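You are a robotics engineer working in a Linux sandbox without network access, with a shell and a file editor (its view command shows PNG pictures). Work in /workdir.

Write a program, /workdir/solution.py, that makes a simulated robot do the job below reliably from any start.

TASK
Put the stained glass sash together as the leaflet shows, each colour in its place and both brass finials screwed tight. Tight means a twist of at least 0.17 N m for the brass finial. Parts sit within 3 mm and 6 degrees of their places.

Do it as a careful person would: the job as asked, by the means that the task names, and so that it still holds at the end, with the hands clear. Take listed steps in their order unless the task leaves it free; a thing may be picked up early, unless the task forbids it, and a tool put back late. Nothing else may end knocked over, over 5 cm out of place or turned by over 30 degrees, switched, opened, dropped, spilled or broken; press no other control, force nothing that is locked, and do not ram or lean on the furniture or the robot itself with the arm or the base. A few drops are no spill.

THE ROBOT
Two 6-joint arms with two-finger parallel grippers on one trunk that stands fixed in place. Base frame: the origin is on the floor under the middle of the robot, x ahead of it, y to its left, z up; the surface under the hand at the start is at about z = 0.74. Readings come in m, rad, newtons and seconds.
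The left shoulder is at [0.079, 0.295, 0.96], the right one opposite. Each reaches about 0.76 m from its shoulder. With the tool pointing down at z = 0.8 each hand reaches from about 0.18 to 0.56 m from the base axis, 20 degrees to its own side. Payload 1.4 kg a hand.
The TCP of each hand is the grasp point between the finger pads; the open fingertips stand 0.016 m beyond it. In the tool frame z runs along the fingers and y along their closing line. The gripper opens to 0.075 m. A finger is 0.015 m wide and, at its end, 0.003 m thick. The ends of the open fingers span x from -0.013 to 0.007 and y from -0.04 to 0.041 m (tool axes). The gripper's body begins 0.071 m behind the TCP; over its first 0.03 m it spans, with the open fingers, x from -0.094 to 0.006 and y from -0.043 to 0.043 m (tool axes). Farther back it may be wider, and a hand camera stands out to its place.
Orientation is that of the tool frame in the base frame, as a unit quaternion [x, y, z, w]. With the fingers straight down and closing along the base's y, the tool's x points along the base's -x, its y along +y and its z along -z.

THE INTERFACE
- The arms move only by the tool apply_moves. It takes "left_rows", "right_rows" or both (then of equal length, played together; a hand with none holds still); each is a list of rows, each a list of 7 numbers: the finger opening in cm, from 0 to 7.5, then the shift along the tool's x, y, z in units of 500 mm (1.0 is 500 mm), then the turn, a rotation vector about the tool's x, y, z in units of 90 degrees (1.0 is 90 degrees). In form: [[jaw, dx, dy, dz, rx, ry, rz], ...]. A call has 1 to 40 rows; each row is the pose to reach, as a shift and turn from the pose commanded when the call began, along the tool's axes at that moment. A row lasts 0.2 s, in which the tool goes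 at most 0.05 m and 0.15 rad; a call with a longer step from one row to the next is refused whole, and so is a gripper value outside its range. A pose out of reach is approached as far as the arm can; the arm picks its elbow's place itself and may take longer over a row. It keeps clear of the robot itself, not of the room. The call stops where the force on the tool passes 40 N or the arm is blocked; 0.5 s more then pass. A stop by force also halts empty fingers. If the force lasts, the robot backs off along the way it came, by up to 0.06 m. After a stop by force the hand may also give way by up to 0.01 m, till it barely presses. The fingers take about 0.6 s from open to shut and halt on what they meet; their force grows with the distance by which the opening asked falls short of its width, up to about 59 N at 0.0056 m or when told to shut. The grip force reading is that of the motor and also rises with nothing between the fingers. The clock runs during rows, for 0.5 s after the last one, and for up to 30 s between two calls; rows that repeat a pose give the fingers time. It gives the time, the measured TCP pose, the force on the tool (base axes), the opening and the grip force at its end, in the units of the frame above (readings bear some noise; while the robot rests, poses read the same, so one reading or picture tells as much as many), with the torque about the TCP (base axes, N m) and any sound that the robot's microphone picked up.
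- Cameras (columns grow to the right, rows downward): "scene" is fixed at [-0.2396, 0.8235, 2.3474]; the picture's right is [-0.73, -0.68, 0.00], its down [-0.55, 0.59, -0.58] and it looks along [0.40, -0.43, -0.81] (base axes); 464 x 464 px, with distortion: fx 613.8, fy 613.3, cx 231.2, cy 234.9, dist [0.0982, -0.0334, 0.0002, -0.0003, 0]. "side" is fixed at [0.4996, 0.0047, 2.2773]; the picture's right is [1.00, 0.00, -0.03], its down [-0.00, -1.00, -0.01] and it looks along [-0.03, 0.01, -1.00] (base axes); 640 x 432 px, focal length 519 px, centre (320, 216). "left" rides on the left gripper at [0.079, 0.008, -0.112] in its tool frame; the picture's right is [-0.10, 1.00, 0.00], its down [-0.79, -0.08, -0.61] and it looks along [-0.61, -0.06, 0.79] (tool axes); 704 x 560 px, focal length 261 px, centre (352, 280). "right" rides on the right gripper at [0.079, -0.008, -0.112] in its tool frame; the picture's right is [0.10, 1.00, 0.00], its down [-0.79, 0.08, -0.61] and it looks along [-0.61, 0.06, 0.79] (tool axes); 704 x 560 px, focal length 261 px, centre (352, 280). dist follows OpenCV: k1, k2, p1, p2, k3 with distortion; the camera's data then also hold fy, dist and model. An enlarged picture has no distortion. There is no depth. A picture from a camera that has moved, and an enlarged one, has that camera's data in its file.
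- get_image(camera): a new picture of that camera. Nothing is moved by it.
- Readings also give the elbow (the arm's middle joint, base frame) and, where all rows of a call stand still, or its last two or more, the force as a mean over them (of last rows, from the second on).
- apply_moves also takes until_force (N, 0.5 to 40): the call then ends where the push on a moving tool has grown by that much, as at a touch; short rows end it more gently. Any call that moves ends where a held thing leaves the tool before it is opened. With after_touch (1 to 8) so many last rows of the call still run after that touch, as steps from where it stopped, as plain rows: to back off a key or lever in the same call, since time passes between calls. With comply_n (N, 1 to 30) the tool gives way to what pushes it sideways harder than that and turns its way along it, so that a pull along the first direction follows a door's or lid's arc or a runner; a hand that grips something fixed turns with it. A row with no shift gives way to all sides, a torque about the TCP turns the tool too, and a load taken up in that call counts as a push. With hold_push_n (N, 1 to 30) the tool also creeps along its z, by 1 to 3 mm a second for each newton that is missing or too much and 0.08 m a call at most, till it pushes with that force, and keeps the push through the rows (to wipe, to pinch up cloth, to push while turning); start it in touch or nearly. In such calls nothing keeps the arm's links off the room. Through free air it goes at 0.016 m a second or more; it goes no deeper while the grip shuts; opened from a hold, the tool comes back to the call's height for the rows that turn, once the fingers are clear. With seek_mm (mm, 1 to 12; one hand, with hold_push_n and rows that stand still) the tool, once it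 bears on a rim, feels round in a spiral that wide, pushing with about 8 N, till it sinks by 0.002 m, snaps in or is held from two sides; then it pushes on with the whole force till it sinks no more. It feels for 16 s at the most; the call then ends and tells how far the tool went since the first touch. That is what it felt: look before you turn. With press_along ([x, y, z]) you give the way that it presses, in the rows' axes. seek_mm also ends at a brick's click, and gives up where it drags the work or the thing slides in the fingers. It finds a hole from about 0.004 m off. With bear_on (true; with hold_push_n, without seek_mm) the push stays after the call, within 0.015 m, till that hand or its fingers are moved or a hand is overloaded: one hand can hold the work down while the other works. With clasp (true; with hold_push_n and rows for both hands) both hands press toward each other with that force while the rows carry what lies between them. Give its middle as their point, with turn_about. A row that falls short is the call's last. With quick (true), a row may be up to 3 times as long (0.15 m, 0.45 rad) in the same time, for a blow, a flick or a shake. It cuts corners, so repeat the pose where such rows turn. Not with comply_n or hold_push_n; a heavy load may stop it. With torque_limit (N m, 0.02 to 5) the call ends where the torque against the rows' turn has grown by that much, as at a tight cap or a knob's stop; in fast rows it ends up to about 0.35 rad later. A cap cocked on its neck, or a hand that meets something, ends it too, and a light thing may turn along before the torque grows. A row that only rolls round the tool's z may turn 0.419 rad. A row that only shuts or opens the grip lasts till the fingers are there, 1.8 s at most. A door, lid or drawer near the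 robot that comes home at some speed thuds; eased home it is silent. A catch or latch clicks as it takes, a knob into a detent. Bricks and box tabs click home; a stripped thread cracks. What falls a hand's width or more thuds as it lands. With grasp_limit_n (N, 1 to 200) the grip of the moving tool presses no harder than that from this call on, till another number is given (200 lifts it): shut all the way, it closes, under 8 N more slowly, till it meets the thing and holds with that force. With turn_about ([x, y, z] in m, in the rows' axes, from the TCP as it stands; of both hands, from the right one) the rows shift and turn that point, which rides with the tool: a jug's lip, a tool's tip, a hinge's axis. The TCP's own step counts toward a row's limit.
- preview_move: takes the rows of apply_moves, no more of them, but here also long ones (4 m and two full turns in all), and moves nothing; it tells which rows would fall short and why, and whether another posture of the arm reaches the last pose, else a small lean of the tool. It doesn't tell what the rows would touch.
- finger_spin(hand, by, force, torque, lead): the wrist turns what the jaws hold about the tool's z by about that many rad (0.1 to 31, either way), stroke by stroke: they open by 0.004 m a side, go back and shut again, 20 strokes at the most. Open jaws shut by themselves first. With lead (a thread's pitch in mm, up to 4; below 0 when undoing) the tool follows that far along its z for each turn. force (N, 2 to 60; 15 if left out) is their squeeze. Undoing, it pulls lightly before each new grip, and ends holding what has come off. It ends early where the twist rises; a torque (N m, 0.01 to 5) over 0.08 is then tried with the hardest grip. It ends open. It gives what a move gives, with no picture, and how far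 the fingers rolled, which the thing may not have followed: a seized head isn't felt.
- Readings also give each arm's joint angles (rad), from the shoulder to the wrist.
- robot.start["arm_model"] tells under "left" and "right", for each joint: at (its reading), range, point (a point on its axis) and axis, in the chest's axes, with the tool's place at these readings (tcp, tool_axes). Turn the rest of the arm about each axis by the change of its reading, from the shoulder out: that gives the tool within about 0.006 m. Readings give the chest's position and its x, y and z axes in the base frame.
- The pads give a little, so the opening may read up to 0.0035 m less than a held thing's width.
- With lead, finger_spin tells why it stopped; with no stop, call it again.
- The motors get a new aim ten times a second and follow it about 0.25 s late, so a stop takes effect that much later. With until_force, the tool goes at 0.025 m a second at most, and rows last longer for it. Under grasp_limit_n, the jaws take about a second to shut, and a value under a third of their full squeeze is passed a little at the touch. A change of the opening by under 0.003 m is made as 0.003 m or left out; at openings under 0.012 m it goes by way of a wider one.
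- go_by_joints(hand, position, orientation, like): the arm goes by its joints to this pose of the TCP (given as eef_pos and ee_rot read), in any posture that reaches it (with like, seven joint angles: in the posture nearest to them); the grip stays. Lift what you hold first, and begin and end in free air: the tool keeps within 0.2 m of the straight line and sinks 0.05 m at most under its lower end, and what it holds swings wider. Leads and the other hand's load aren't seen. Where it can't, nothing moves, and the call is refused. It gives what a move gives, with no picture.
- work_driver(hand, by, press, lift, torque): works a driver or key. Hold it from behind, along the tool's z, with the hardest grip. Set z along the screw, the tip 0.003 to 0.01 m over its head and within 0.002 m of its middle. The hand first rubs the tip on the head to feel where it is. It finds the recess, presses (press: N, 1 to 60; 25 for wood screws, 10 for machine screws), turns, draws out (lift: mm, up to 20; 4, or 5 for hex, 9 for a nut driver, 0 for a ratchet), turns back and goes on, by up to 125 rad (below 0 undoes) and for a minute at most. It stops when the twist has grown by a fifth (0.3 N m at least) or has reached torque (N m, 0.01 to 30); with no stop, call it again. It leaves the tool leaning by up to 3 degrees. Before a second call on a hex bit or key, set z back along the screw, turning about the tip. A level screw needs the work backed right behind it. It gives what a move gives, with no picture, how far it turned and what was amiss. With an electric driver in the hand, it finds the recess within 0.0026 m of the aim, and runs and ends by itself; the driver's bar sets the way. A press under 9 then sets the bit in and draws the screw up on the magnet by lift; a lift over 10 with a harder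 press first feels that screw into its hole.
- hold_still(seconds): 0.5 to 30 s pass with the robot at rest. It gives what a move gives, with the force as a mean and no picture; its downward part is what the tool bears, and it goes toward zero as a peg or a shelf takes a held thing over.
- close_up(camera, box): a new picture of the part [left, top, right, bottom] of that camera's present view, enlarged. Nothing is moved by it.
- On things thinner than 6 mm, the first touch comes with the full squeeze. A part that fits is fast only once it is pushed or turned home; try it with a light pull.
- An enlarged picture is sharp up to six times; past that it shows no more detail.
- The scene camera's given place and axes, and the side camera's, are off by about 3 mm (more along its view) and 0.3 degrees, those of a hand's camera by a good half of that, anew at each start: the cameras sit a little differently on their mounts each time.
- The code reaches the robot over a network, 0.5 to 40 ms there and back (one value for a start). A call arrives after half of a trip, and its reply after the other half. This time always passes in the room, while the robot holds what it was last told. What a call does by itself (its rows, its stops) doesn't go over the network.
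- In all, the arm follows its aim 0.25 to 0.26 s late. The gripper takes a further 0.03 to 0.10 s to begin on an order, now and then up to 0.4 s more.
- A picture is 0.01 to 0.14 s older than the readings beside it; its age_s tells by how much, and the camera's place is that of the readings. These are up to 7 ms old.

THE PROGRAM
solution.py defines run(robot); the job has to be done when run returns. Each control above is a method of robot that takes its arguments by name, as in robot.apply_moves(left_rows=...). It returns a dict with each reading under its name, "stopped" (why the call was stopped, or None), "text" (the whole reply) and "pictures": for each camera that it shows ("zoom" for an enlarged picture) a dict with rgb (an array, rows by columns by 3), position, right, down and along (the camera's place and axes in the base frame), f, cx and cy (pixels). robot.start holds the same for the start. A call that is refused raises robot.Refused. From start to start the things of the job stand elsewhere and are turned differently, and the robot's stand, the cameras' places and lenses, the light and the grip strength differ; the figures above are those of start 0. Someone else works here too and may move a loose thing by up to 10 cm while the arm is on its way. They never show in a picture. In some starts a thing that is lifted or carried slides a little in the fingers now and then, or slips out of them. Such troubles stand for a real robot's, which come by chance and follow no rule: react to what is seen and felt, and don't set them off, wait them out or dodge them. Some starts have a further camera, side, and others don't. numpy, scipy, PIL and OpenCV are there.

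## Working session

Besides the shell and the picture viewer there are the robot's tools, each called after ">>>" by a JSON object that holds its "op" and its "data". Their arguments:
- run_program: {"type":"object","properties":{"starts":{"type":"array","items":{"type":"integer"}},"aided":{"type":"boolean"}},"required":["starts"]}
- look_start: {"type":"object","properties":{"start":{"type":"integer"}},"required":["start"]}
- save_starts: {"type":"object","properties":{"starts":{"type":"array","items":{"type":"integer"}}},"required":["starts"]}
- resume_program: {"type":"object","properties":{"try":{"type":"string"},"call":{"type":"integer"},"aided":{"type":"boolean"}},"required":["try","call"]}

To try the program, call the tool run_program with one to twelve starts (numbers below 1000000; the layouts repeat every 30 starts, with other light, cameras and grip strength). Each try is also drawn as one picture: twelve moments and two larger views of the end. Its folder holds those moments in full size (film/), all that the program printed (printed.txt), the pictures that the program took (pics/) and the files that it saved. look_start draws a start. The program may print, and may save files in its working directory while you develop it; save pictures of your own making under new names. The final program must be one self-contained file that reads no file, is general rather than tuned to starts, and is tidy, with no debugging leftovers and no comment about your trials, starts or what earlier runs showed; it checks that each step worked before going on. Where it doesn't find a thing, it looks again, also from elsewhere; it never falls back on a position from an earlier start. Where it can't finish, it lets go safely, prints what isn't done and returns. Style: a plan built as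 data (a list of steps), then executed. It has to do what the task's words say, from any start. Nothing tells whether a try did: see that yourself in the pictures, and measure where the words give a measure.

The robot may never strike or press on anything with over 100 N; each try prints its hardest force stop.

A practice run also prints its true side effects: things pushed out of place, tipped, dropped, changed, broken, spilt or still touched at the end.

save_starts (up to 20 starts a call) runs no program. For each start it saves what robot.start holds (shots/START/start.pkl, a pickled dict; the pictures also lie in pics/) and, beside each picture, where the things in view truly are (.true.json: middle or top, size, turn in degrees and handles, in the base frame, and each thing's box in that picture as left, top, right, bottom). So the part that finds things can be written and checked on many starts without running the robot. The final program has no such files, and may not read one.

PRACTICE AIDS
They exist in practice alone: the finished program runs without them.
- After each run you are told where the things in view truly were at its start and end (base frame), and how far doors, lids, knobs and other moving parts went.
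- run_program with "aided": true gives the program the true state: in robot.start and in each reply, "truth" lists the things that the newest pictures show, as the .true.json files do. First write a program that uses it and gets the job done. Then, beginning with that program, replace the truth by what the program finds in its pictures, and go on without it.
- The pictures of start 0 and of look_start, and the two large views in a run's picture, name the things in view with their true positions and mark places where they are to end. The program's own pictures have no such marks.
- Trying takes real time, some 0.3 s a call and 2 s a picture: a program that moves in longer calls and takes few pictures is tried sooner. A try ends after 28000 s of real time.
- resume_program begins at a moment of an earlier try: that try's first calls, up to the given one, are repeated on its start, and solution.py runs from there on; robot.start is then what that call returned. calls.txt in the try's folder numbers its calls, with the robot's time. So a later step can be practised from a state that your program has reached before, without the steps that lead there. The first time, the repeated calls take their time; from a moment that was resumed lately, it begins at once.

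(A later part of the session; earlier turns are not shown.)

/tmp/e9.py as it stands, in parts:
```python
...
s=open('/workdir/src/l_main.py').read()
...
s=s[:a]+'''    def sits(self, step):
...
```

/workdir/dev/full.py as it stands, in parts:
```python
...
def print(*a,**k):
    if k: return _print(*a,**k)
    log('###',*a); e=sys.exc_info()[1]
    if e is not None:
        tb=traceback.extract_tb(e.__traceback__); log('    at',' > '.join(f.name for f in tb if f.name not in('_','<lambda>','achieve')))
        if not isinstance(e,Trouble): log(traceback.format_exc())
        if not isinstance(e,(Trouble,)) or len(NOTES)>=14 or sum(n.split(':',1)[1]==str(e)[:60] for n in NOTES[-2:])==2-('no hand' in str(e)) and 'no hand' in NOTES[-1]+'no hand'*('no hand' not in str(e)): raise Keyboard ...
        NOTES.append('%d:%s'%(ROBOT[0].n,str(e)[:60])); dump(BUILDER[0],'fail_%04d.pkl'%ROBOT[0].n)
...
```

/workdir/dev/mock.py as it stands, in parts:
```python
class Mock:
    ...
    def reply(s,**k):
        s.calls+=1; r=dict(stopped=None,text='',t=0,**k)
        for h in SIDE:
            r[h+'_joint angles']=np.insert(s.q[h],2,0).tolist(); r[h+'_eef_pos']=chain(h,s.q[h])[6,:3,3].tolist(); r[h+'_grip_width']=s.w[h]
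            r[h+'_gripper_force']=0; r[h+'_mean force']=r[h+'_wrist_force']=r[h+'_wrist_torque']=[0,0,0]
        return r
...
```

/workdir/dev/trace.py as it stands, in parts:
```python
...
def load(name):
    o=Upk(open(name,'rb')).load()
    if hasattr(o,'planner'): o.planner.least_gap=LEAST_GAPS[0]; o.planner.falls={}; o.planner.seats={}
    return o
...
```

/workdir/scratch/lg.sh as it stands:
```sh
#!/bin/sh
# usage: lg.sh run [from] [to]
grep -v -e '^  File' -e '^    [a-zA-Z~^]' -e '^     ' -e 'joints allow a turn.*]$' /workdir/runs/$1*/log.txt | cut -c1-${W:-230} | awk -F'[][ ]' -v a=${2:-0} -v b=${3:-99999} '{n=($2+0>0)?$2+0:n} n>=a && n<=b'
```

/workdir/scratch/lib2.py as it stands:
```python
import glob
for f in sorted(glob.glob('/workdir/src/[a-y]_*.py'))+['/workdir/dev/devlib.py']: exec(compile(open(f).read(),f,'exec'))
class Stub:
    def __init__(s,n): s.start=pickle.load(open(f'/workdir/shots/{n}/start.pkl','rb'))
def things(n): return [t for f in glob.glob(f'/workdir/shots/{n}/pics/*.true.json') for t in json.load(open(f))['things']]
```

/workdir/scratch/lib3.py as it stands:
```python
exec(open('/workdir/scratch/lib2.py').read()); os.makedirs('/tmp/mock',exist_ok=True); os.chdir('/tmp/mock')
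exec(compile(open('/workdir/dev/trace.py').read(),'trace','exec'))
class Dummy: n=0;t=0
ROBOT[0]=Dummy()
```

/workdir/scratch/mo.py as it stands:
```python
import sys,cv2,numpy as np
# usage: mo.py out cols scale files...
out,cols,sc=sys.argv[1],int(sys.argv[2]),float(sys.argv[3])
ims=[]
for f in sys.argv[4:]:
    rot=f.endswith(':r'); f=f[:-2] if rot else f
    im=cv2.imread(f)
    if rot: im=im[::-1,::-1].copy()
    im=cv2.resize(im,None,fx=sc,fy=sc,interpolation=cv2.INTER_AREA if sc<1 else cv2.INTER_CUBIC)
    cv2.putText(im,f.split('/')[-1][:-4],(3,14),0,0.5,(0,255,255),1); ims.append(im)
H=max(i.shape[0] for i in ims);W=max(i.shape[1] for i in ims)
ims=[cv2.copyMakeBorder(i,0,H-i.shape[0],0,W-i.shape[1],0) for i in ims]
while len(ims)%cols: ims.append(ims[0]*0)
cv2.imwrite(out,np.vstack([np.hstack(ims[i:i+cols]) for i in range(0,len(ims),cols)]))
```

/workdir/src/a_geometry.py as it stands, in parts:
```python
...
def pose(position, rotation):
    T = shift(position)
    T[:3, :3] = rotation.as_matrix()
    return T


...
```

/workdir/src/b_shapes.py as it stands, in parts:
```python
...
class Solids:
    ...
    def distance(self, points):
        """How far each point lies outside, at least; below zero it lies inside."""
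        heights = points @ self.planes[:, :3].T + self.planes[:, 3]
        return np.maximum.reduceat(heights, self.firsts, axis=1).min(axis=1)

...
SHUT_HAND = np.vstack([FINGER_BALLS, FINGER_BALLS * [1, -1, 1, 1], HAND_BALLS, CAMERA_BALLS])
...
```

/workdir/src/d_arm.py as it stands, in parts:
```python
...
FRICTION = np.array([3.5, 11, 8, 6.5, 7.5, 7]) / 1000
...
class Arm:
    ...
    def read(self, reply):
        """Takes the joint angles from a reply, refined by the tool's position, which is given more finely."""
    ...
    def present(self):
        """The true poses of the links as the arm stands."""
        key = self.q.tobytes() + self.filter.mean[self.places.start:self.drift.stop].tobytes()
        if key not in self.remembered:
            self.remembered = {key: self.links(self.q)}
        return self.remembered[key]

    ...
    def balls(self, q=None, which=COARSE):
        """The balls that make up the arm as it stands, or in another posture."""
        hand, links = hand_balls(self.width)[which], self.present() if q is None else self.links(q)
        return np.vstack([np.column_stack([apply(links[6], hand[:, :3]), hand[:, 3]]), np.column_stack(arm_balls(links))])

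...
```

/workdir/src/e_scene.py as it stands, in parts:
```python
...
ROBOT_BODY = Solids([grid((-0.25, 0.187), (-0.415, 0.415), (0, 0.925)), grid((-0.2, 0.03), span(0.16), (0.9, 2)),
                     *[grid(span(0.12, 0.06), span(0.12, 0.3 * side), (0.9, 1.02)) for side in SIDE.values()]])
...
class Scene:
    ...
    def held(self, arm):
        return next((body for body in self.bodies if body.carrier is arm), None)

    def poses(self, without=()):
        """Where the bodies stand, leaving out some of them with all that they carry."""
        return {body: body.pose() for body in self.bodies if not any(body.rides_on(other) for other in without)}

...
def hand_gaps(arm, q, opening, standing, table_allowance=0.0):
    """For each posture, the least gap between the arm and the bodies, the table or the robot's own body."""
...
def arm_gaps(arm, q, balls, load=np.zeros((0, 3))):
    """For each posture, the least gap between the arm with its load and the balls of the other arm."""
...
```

View /tmp/m.png

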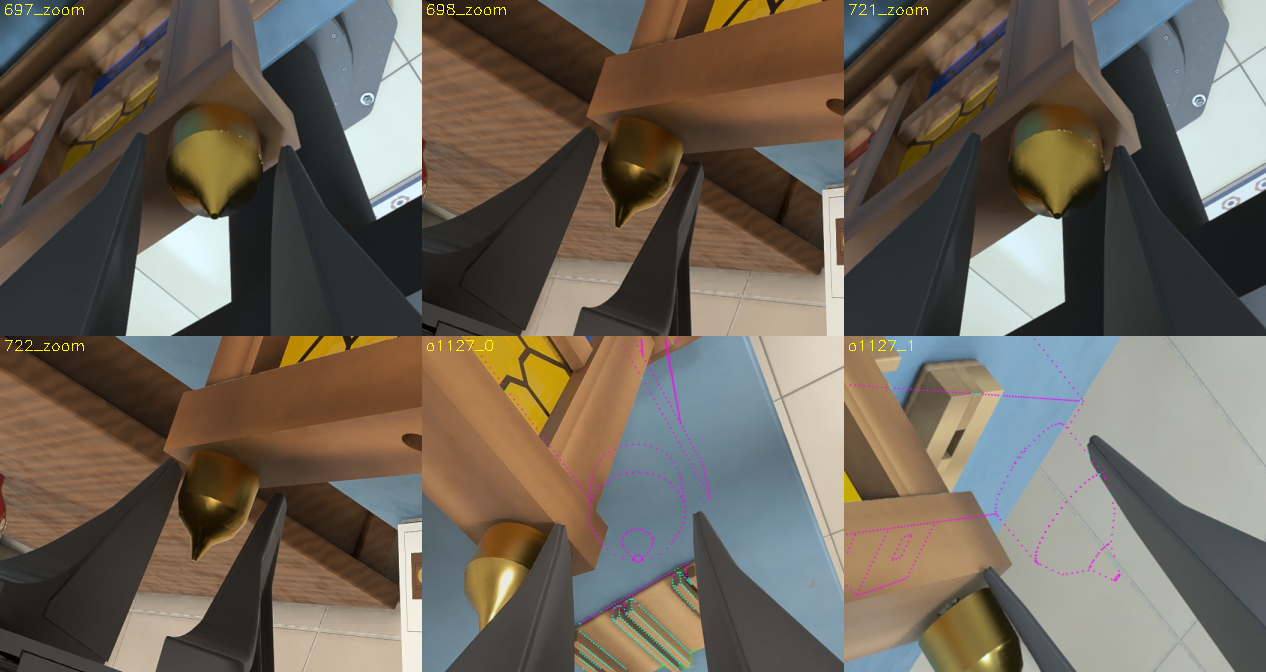

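```bash
cd /workdir; cat > scratch/t1.py <<'E'
exec(open('/workdir/scratch/lib3.py').read())
np.set_printoptions(precision=3,suppress=True,linewidth=200)
for n in ('0785','0993'):
    W=load('/workdir/runs/030_start207/fail_%s.pkl'%n); L,R=W.arms
    print('gap arms',arm_gaps(L,L.q[None],R.balls()), 'L hand gap',hand_gaps(L,L.q[None],L.width,W.scene.poses([W.scene.held(L)])), 'R',hand_gaps(R,R.q[None],R.width,W.scene.poses()))
    a,b=L.balls(which=slice(None)),R.balls(which=slice(None)); d=cdist(a[:,:3],b[:,:3])-a[:,3:]-b[:,3]; i,j=np.unravel_index(d.argmin(),d.shape); print(d.min(),a[i],b[j],i,j,len(SHUT_HAND))
    own=ROBOT_BODY.distance(a[:,:3])-a[:,3]; print('own',own.min(),a[own.argmin()],own.argmin())
    print(L.present()[:,:3,3]); print(L.pose()); print(L.reply['text'][:1500])
E
OMP_NUM_THREADS=1 python scratch/t1.py 2>&1 | cut -c1-250 | head -48; ls runs/030_start207/film
```

```text
gap arms [0.056] L hand gap [0.005] R [0.03]
0.05592329746988464 [0.128 0.3   1.166 0.05 ] [0.109 0.151 1.153 0.045] 191 204 188
own -0.058370808727077964 [0.092 0.3   1.012 0.05 ] 188
[[0.06  0.3   0.96 ]
 [0.08  0.3   0.96 ]
 [0.14  0.301 1.217]
 [0.364 0.302 1.102]
 [0.345 0.302 1.03 ]
 [0.345 0.302 1.03 ]
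 [0.315 0.148 0.955]]
[[-0.145 -0.972 -0.182  0.315]
 [-0.608  0.233 -0.759  0.148]
 [ 0.781  0.001 -0.625  0.955]
 [ 0.     0.     0.     1.   ]]
t: 1368.6
left_eef_pos: [0.3069, 0.1469, 0.9602]
left_ee_rot: [-0.54, 0.723, -0.292, -0.317]
left_wrist_force: [4.2, -2.2, 5.3]
left_wrist_torque: [-0.14, 0.02, 0.07]
left_grip_width: 0.023
left_gripper_force: 53.7
left_joint angles: [-0.002, 0.201, 0.0, 2.087, 1.079, 0.702, 1.178]
left_elbow: [0.133, 0.2998, 1.2191]
right_eef_pos: [0.216, 0.1266, 1.0204]
right_ee_rot: [0.2, 0.841, 0.188, 0.466]
right_wrist_force: [0.4, -0.1, 1.1]
right_wrist_torque: [-0.01, 0.0, -0.01]
right_grip_width: 0.0355
right_gripper_force: 0.0
right_joint angles: [1.48, 0.319, 0.0, 1.525, 0.899, 2.574, 1.728]
right_elbow: [0.069, -0.1971, 1.2111]
left joints allow a turn about the tool's z of: [3.491, -0.873]
chest position: [0.0001, -0.0002, 0.9601]
chest axes: [[1.0, 0.0, 0.0], [0.0, 1.0, 0.0001], [0.0, -0.0001, 1.0]]
gap arms [0.058] L hand gap [0.004] R [0.03]
0.05773389114834532 [0.135 0.301 1.164 0.05 ] [0.104 0.151 1.155 0.045] 191 204 188
own -0.058796750944710666 [0.094 0.3   1.011 0.05 ] 188
[[0.06  0.3   0.96 ]
 [0.08  0.3   0.96 ]
 [0.148 0.301 1.215]
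 [0.374 0.303 1.102]
 [0.354 0.303 1.031]
 [0.354 0.303 1.031]
 [0.32  0.149 0.954]]
[[-0.173 -0.97  -0.172  0.32 ]
 [-0.621  0.243 -0.746  0.149]
 [ 0.765 -0.022 -0.644  0.954]
 [ 0.     0.     0.     1.   ]]
00_0s.png
01_60s.png
02_112s.png
03_193s.png
04_340s.png
05_549s.png
06_755s.png
07_1034s.png
08_1278s.png
09_1574s.png
10_1842s.png
11_2177s.png
```

```bash
cd /workdir; P=runs/030_start207; for c in 697 717 728 785; do awk -v c=$c '$1<=c && ($4=="close_up"||$4=="get_image"){n++} END{print c,n}' $P/calls.txt; done; ls $P/pics | grep png | sed -n '230,260p' | tr '\n' ' '; ls $P/pics/*.png | wc -l; grep -c -e close_up -e get_image $P/calls.txt
```

```text
697 177
717 181
728 183
785 193
652_zoom.png 660_zoom.png 661_zoom.png 667_zoom.png 668_zoom.png 674_zoom.png 675_zoom.png 685_zoom.png 686_zoom.png 697_zoom.png 698_zoom.png 705_zoom.png 706_zoom.png 712_zoom.png 713_zoom.png 721_zoom.png 722_zoom.png 732_zoom.png 734_zoom.png 743_zoom.png 744_zoom.png 749_zoom.png 750_zoom.png 758_zoom.png 759_zoom.png 770_zoom.png 771_zoom.png 781_zoom.png 782_zoom.png 792_zoom.png 793_zoom.png 298
294
```

```bash
cd /workdir; P=runs/030_start207; F=$(ls $P/pics/*.png | sed -n '180,181p;186,187p'); echo $F; python scratch/mo.py /tmp/m.png 2 0.8 $F
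```

```text
runs/030_start207/pics/440_zoom.png runs/030_start207/pics/442_zoom.png runs/030_start207/pics/478_zoom.png runs/030_start207/pics/481_zoom.png
```

View /tmp/m.png

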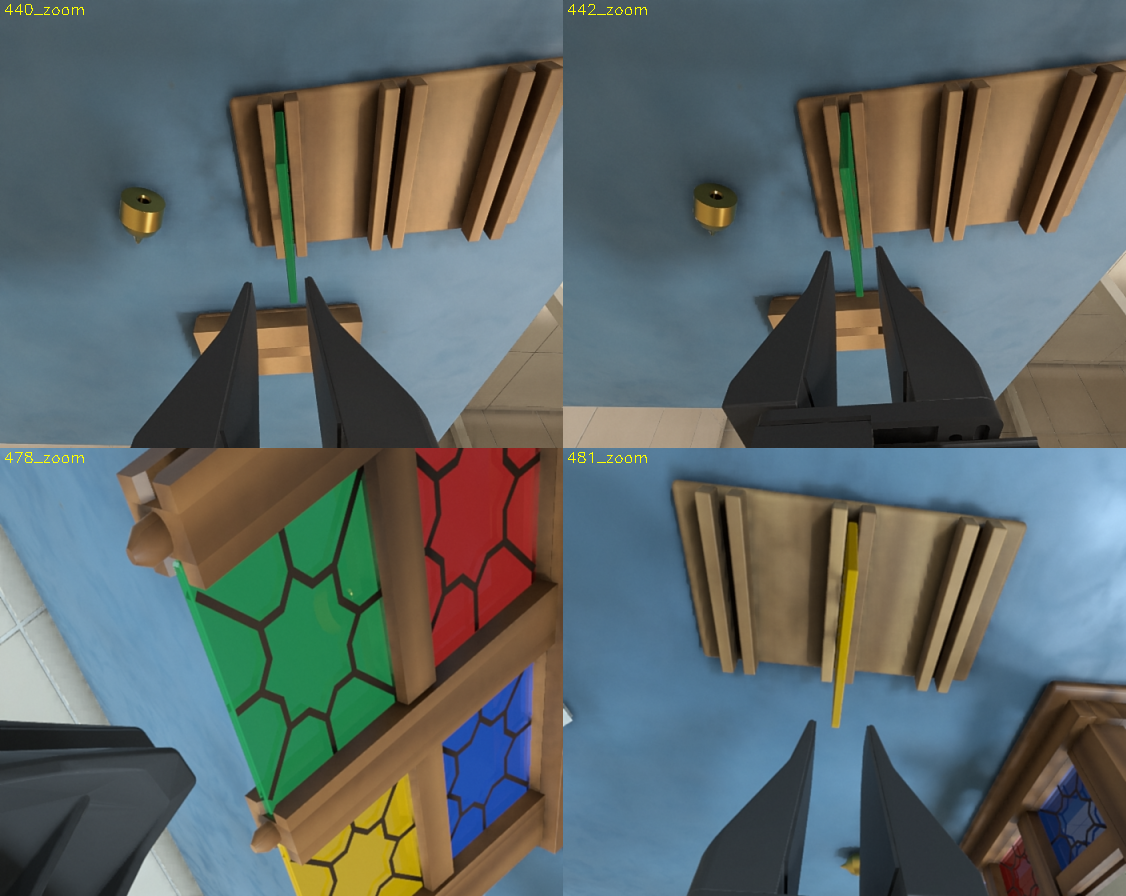

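```bash
cd /workdir; P=runs/030_start207; F=$(ls $P/pics/*.png | sort -t/ -k4 -n | sed -n '180,181p;186,187p'); echo $F; python scratch/mo.py /tmp/m.png 2 0.8 $F
```

```text
runs/030_start207/pics/749_zoom.png runs/030_start207/pics/750_zoom.png runs/030_start207/pics/781_zoom.png runs/030_start207/pics/782_zoom.png
```

View /tmp/m.png

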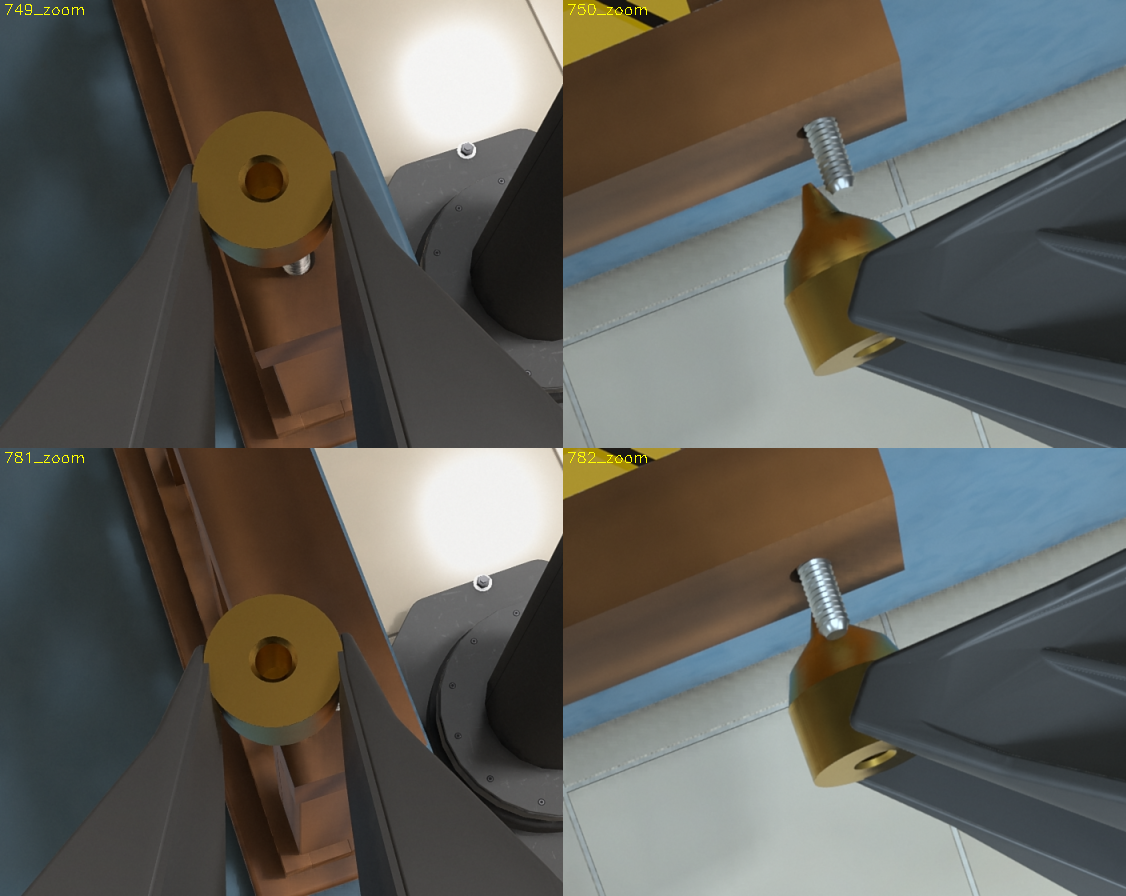

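```bash
cd /workdir; P=runs/030_start207; grep -e finial $P/log.txt | head -12 | cut -c1-200; W=200 sh scratch/lg.sh 030_start207 785 1071 | grep -v -e enter -e settle -e 'look lr finial.*frame' | head -40;  F=$(ls $P/pics/*.png | sort -t/ -k4 -n | sed -n '176,179p'); python scratch/mo.py /tmp/m.png 3 0.6 $F $P/o1003_0.jpg $P/p1010.jpg
```

```text
[3 3s w3]  overview left hand 0.00 ['frame', 'rack', 'rack', 'block', 'head rail', 'cross bar', 'cross bar', 'cross bar', 'finial', 'finial']
[15 46s w251]  overview right hand 0.59 ['finial', 'finial']
[16 46s w255]   prove finial True [56. 41.] 60
[17 46s w258]   prove finial True [68. -4.] 50
[64 131s w435] CARRY finial to (45,8,23)
[64 131s w435] take finial right hand grasp [ -8.  -6.  16. -86.  31. -31.] rough at [68.5 -3.9 75.2]
[66 136s w443]   look r finial 0.45/0.45/0.44/0.44 d[ 0.   0.7  0.3  0.  -0.  -0. ]
[68 139s w450]   look r finial 0.42/0.41/0.42/0.42 d[-0.   0.4 -0.1 -0.8  0.  -0. ]
[78 153s w475]   look r finial 0.38/0.39/0.38/0.39 d[ 0.  -4.3 -1.8  0.7 -0.   0. ]
[508 884s w1711] TASK 14 put on the finial at -136 mm
[508 884s w1711] take finial left hand grasp [-11.   0.   9.   0.  95.   0.]  at [46.7  7.8 75.2]
[511 895s w1719]   look l finial 0.48/0.48/0.50 d[ 0.  -0.1  0.1 -0.1  0.   0. ]
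[785 1369s w2642] ### Couldn't put on the finial at 136 mm yet: the finial doesn't go in.
[785 1369s w2642]     at install > transfer > insert
[795 1390s w2686]   look l finial 0.46/0.46/0.47/0.46 d[ 0.  -1.2  1.6  2.3 -0.  -0. ]
[795 1390s w2686] take finial left hand grasp [ -10.   -0.   11. -160.    0.  -83.]  at [55.7 39.7 75.2]
[797 1391s w2689]   look l finial 0.42/0.42/0.42/0.42 d[ 0.  -0.2 -0.2  0.7 -0.   0. ]
[799 1393s w2692]   look l finial 0.44/0.44/0.46/0.44 d[ 0.  -1.1 -0.3  0.4 -0.   0. ]
[803 1398s w2696]   width 23.6 force 54
[868 1514s w3030]   LOST lr finial 0.29/0.28/0.15/0.28/0.09/0.09 d[0. 0. 0. 0. 0. 0.]; frame 0.00/0.19/0.35/0.10/0.17/0.17 d[0. 0. 0. 0. 0. 0.]
[868 1514s w3030] ### Couldn't put on the finial at 136 mm yet: the frame isn't where it was.
[868 1514s w3030]     at install > transfer > insert > locate
[878 1536s w3065]   look l finial 0.44/0.43/0.46/0.43 d[ 0.  -0.5  1.   0.9 -0.   0. ]
[882 1543s w3074]   look lr frame 0.66 d[-0.8  4.4  0.   0.   0.  -0.1]
[882 1543s w3074] take finial left hand grasp [  -9.   -0.   12. -163.    0.  -76.]  at [55.6 40.1 75.3]
[885 1552s w3081]   look l finial 0.47/0.47/0.47/0.47 d[ 0.  -0.1 -0.3 -0.  -0.   0. ]
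[887 1554s w3083]   look l finial 0.51 d[ 0.  -0.1  0.  -0.1 -0.  -0. ]
[890 1558s w3086]   width 23.6 force 54
[993 1703s w3473] ### Couldn't put on the finial at 136 mm yet: the finial doesn't go in.
[993 1703s w3473]     at install > transfer > insert
[1003 1725s w3517]   LOST l finial 0.02/0.03/0.03/0.08 d[0. 0. 0. 0. 0. 0.]
[1003 1725s w3517] ### Couldn't put on the finial at 136 mm yet: the finial isn't where it was.
[1003 1725s w3517]     at recover > put_away > set_down > locate
[1007 1733s w3530]   LOST lr finial 0.04/0.18/0.02/0.19 d[0. 0. 0. 0. 0. 0.]
[1009 1738s w3534]  overview left hand 0.67 ['finial']
[1010 1738s w3536]   prove finial True [55. 42.] 59 15 [552.9 424.3 752.5] [-1.  0.  0.]
[1010 1738s w3537] site (32,1,-268) bad 0 0s finL
[1010 1738s w3537] CARRY finial to (42,17,-89)
[1011 1745s w3541] take finial left hand grasp [-11.   0.   7.   0.  80.   0.]  at [55.3 42.4 75.2]
[1013 1749s w3545]   look l finial 0.55 d[ 0.  -0.5 -0.  -0.3 -0.  -0. ]
[1015 1751s w3547]   look l finial 0.54 d[ 0.  -0.1 -0.1  0.2 -0.  -0. ]
[1021 1756s w3551]   width 23.5 force 54
[1024 1764s w3562]   look l finial 0.48 d[-0.7 -0.1  0.  -0.2  0.2  0. ]
[1030 1769s w3569]   look l finial 0.47/0.47/0.47/0.47 d[ 0.  -0.4  0.1 -0.1  0.  -0. ]
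[1030 1769s w3569]   down at (42,17,-89)
[1030 1769s w3569] take finial left hand grasp [ -9.   0.  12.   0. 120.   0.]  at [42.1 15.3 75.2]
[1032 1772s w3573]   look l finial 0.44/0.45/0.49 d[ 0.   0.7 -0.9 -0.1  0.  -0. ]
[1034 1775s w3575]   look l finial 0.48 d[ 0.   0.6 -0.1  0.   0.   0. ]
[1039 1779s w3578]   width 23.6 force 54
[1066 1823s w3674]   lower True  [-0.1  0.2 -0.3]
[1071 1827s w3682]   look lr finial 0.44 d[-0.1  0.1 -0.3  0.   0.  -0. ]
[1071 1827s w3682] TASK 17 tighten the finial at 136 mm
```

View /tmp/m.png

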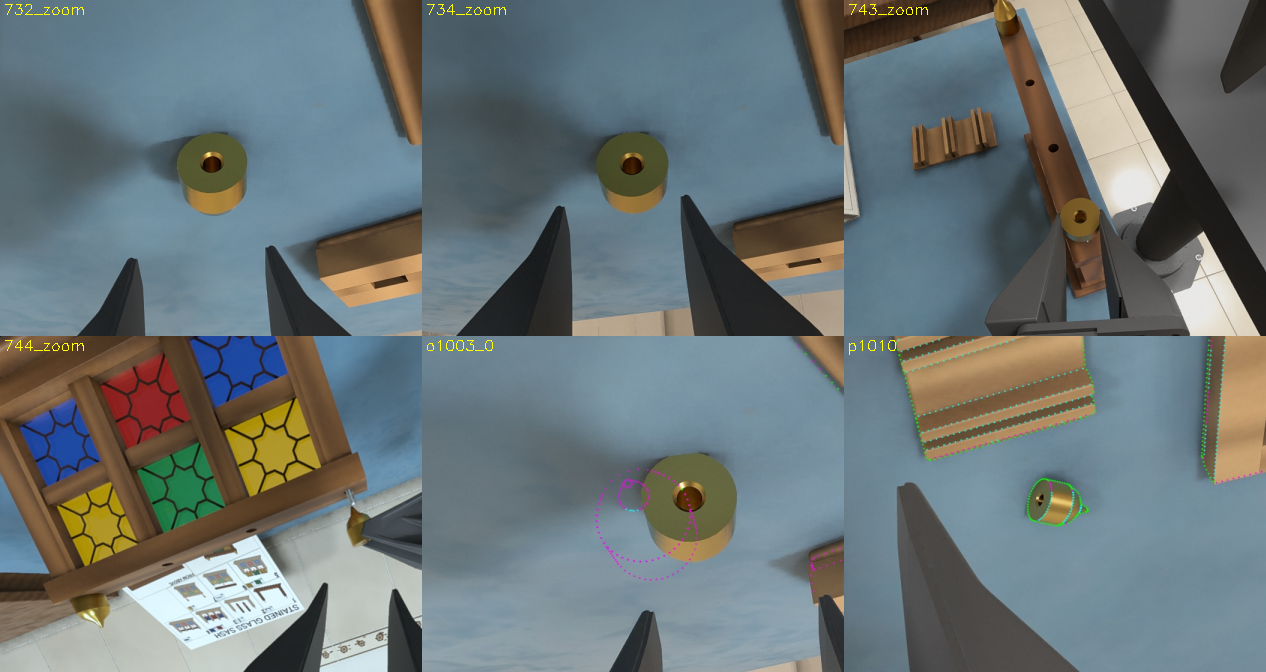

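```bash
cd /workdir
cat > scratch/t1.py <<'E'
exec(open('/workdir/scratch/lib3.py').read())
import glob
np.set_printoptions(precision=1,suppress=True,linewidth=200)
L=[]
for d in sorted(glob.glob('/workdir/runs/030_*')):
    if '207' in d: continue
    for f in sorted(glob.glob(d+'/state_*.pkl'))[2::3]:
        W=load(f); L+=[a.lags/FRICTION for a in W.arms]
L=np.array(L); print(L.shape)
for p in (0,2,50,98,100): print(p,np.percentile(L,p,axis=0).ravel())
E
OMP_NUM_THREADS=1 python scratch/t1.py 2>&1 | tail; cat scratch/lib2.py | head -30; cat dev/devlib.py | head -50
```

```text
(96, 2, 6)
0 [-3.3 -3.3 -2.9 -3.6 -2.1 -1.8  0.2 -0.7 -0.1 -0.   0.1  0.1]
2 [-3.  -2.4 -2.3 -2.4 -1.7 -1.7  0.4 -0.2  0.1  0.2  0.4  0.2]
50 [-1.4 -1.3 -1.3 -1.3 -1.2 -1.1  1.2  1.1  1.   1.   0.9  1. ]
98 [ 0.1 -0.5 -0.4 -0.3 -0.5 -0.2  3.3  1.7  1.7  2.1  1.8  2. ]
100 [ 1.5 -0.4 -0.1  0.1 -0.3  0.1  4.8  2.1  1.8  2.4  2.   2.3]
import glob
for f in sorted(glob.glob('/workdir/src/[a-y]_*.py'))+['/workdir/dev/devlib.py']: exec(compile(open(f).read(),f,'exec'))
class Stub:
    def __init__(s,n): s.start=pickle.load(open(f'/workdir/shots/{n}/start.pkl','rb'))
def things(n): return [t for f in glob.glob(f'/workdir/shots/{n}/pics/*.true.json') for t in json.load(open(f))['things']]
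import pickle,time,json,glob,os,sys
np.set_printoptions(precision=2, suppress=True, linewidth=200)
def from_truth(scene,things):
    th={(t['name'],tuple(t['centre'])):t for t in things}
    racks=[]
    for t in th.values():
        T=shift([*t['centre'][:2],TABLE_Z])@turn(Z,t['yaw']*DEG)
        k={'sash frame':'frame','cross bar':'cross bar','head rail':'head rail','yellow pane':'rack','brass finial':'finial'}.get(t['name'])
        if k=='finial': T=T@shift([-.016,0,.012])@turn(Y,np.pi/2)
        if k: scene.add(k,None,T,table_doubt(T,1,1 if k!='finial' else 5))
    U=[t for t in th.values() if t['name']=='upright bar']
    T=shift([*np.mean([t['centre'][:2] for t in U],0),TABLE_Z])@turn(Z,U[0]['yaw']*DEG); blk=scene.add('block',None,T,table_doubt(T,1,1))
    for s in (-1,1): scene.add('upright',blk,shift([0,s*.035,.006]),doubt([.5,.5,.2],[.5,.5,1]))
    for t in th.values():
        if t['name'].endswith(' pane'):
            r=min(scene.all('rack'),key=lambda r:np.linalg.norm(r.centre()-t['centre'])); y=apply(inverse(r.pose()),[t['centre']])[0,1]
            scene.add(t['name'],r,shift([0,round(y/.06)*.06,.006]),doubt([1,.4,.2],[1.5,.1,.5]))
def overlay(scene,view,name=None,bodies=None):
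    im=np.clip(255*(view.rgb/255)**0.8,0,255).astype(np.uint8).copy()
    for b in bodies or scene.bodies:
        o=Outline(view,b,scene,True)
        if len(o.rows)<3: continue
        o.probe(FINEST); o.evidence(np.zeros(6))
        for p,w,sg in zip(o.pixels,o.weights,o.signed): cv2.circle(im,(int(p[0]*16),int(p[1]*16)),12,((0,255,0) if sg else (0,255,255)) if w>.25 else (255,0,255),-1,cv2.LINE_AA,4)
    if name: cv2.imwrite(name,im[...,::-1],[cv2.IMWRITE_JPEG_QUALITY,88] if name.endswith('jpg') else [])
    return im
def tw(T): t=as_twist(T); return np.r_[t[:3]/MM,t[3:]/DEG]
def plan_view(worlds,name,marks=()):
    ims=[]
    for title,world in worlds:
        im=np.full((420,620,3),255,np.uint8); P=lambda p:np.int32(np.c_[310-p[:,1]*500,420-(p[:,0]-.05)*500])
        for h in SIDE: cv2.circle(im,tuple(map(int,P(arm_base(h)[None])[0])),int(.53*500),(200,200,200),1)
        for b,T in world.items():
            c=tuple(map(int,COLOURS[b.shape.material][::-1])) if isinstance(b,Body) else (200,200,200)
            for h in b.shape.hulls: cv2.polylines(im,[cv2.convexHull(P(apply(T,h.points)))],True,(255,0,255) if b in marks else c,1)
        cv2.putText(im,title,(5,15),0,.5,(0,0,0)); ims.append(im)
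    while len(ims)%3: ims.append(ims[0]*0)
    cv2.imwrite(name,np.vstack([np.hstack(ims[i:i+3]) for i in range(0,len(ims),3)]))
```

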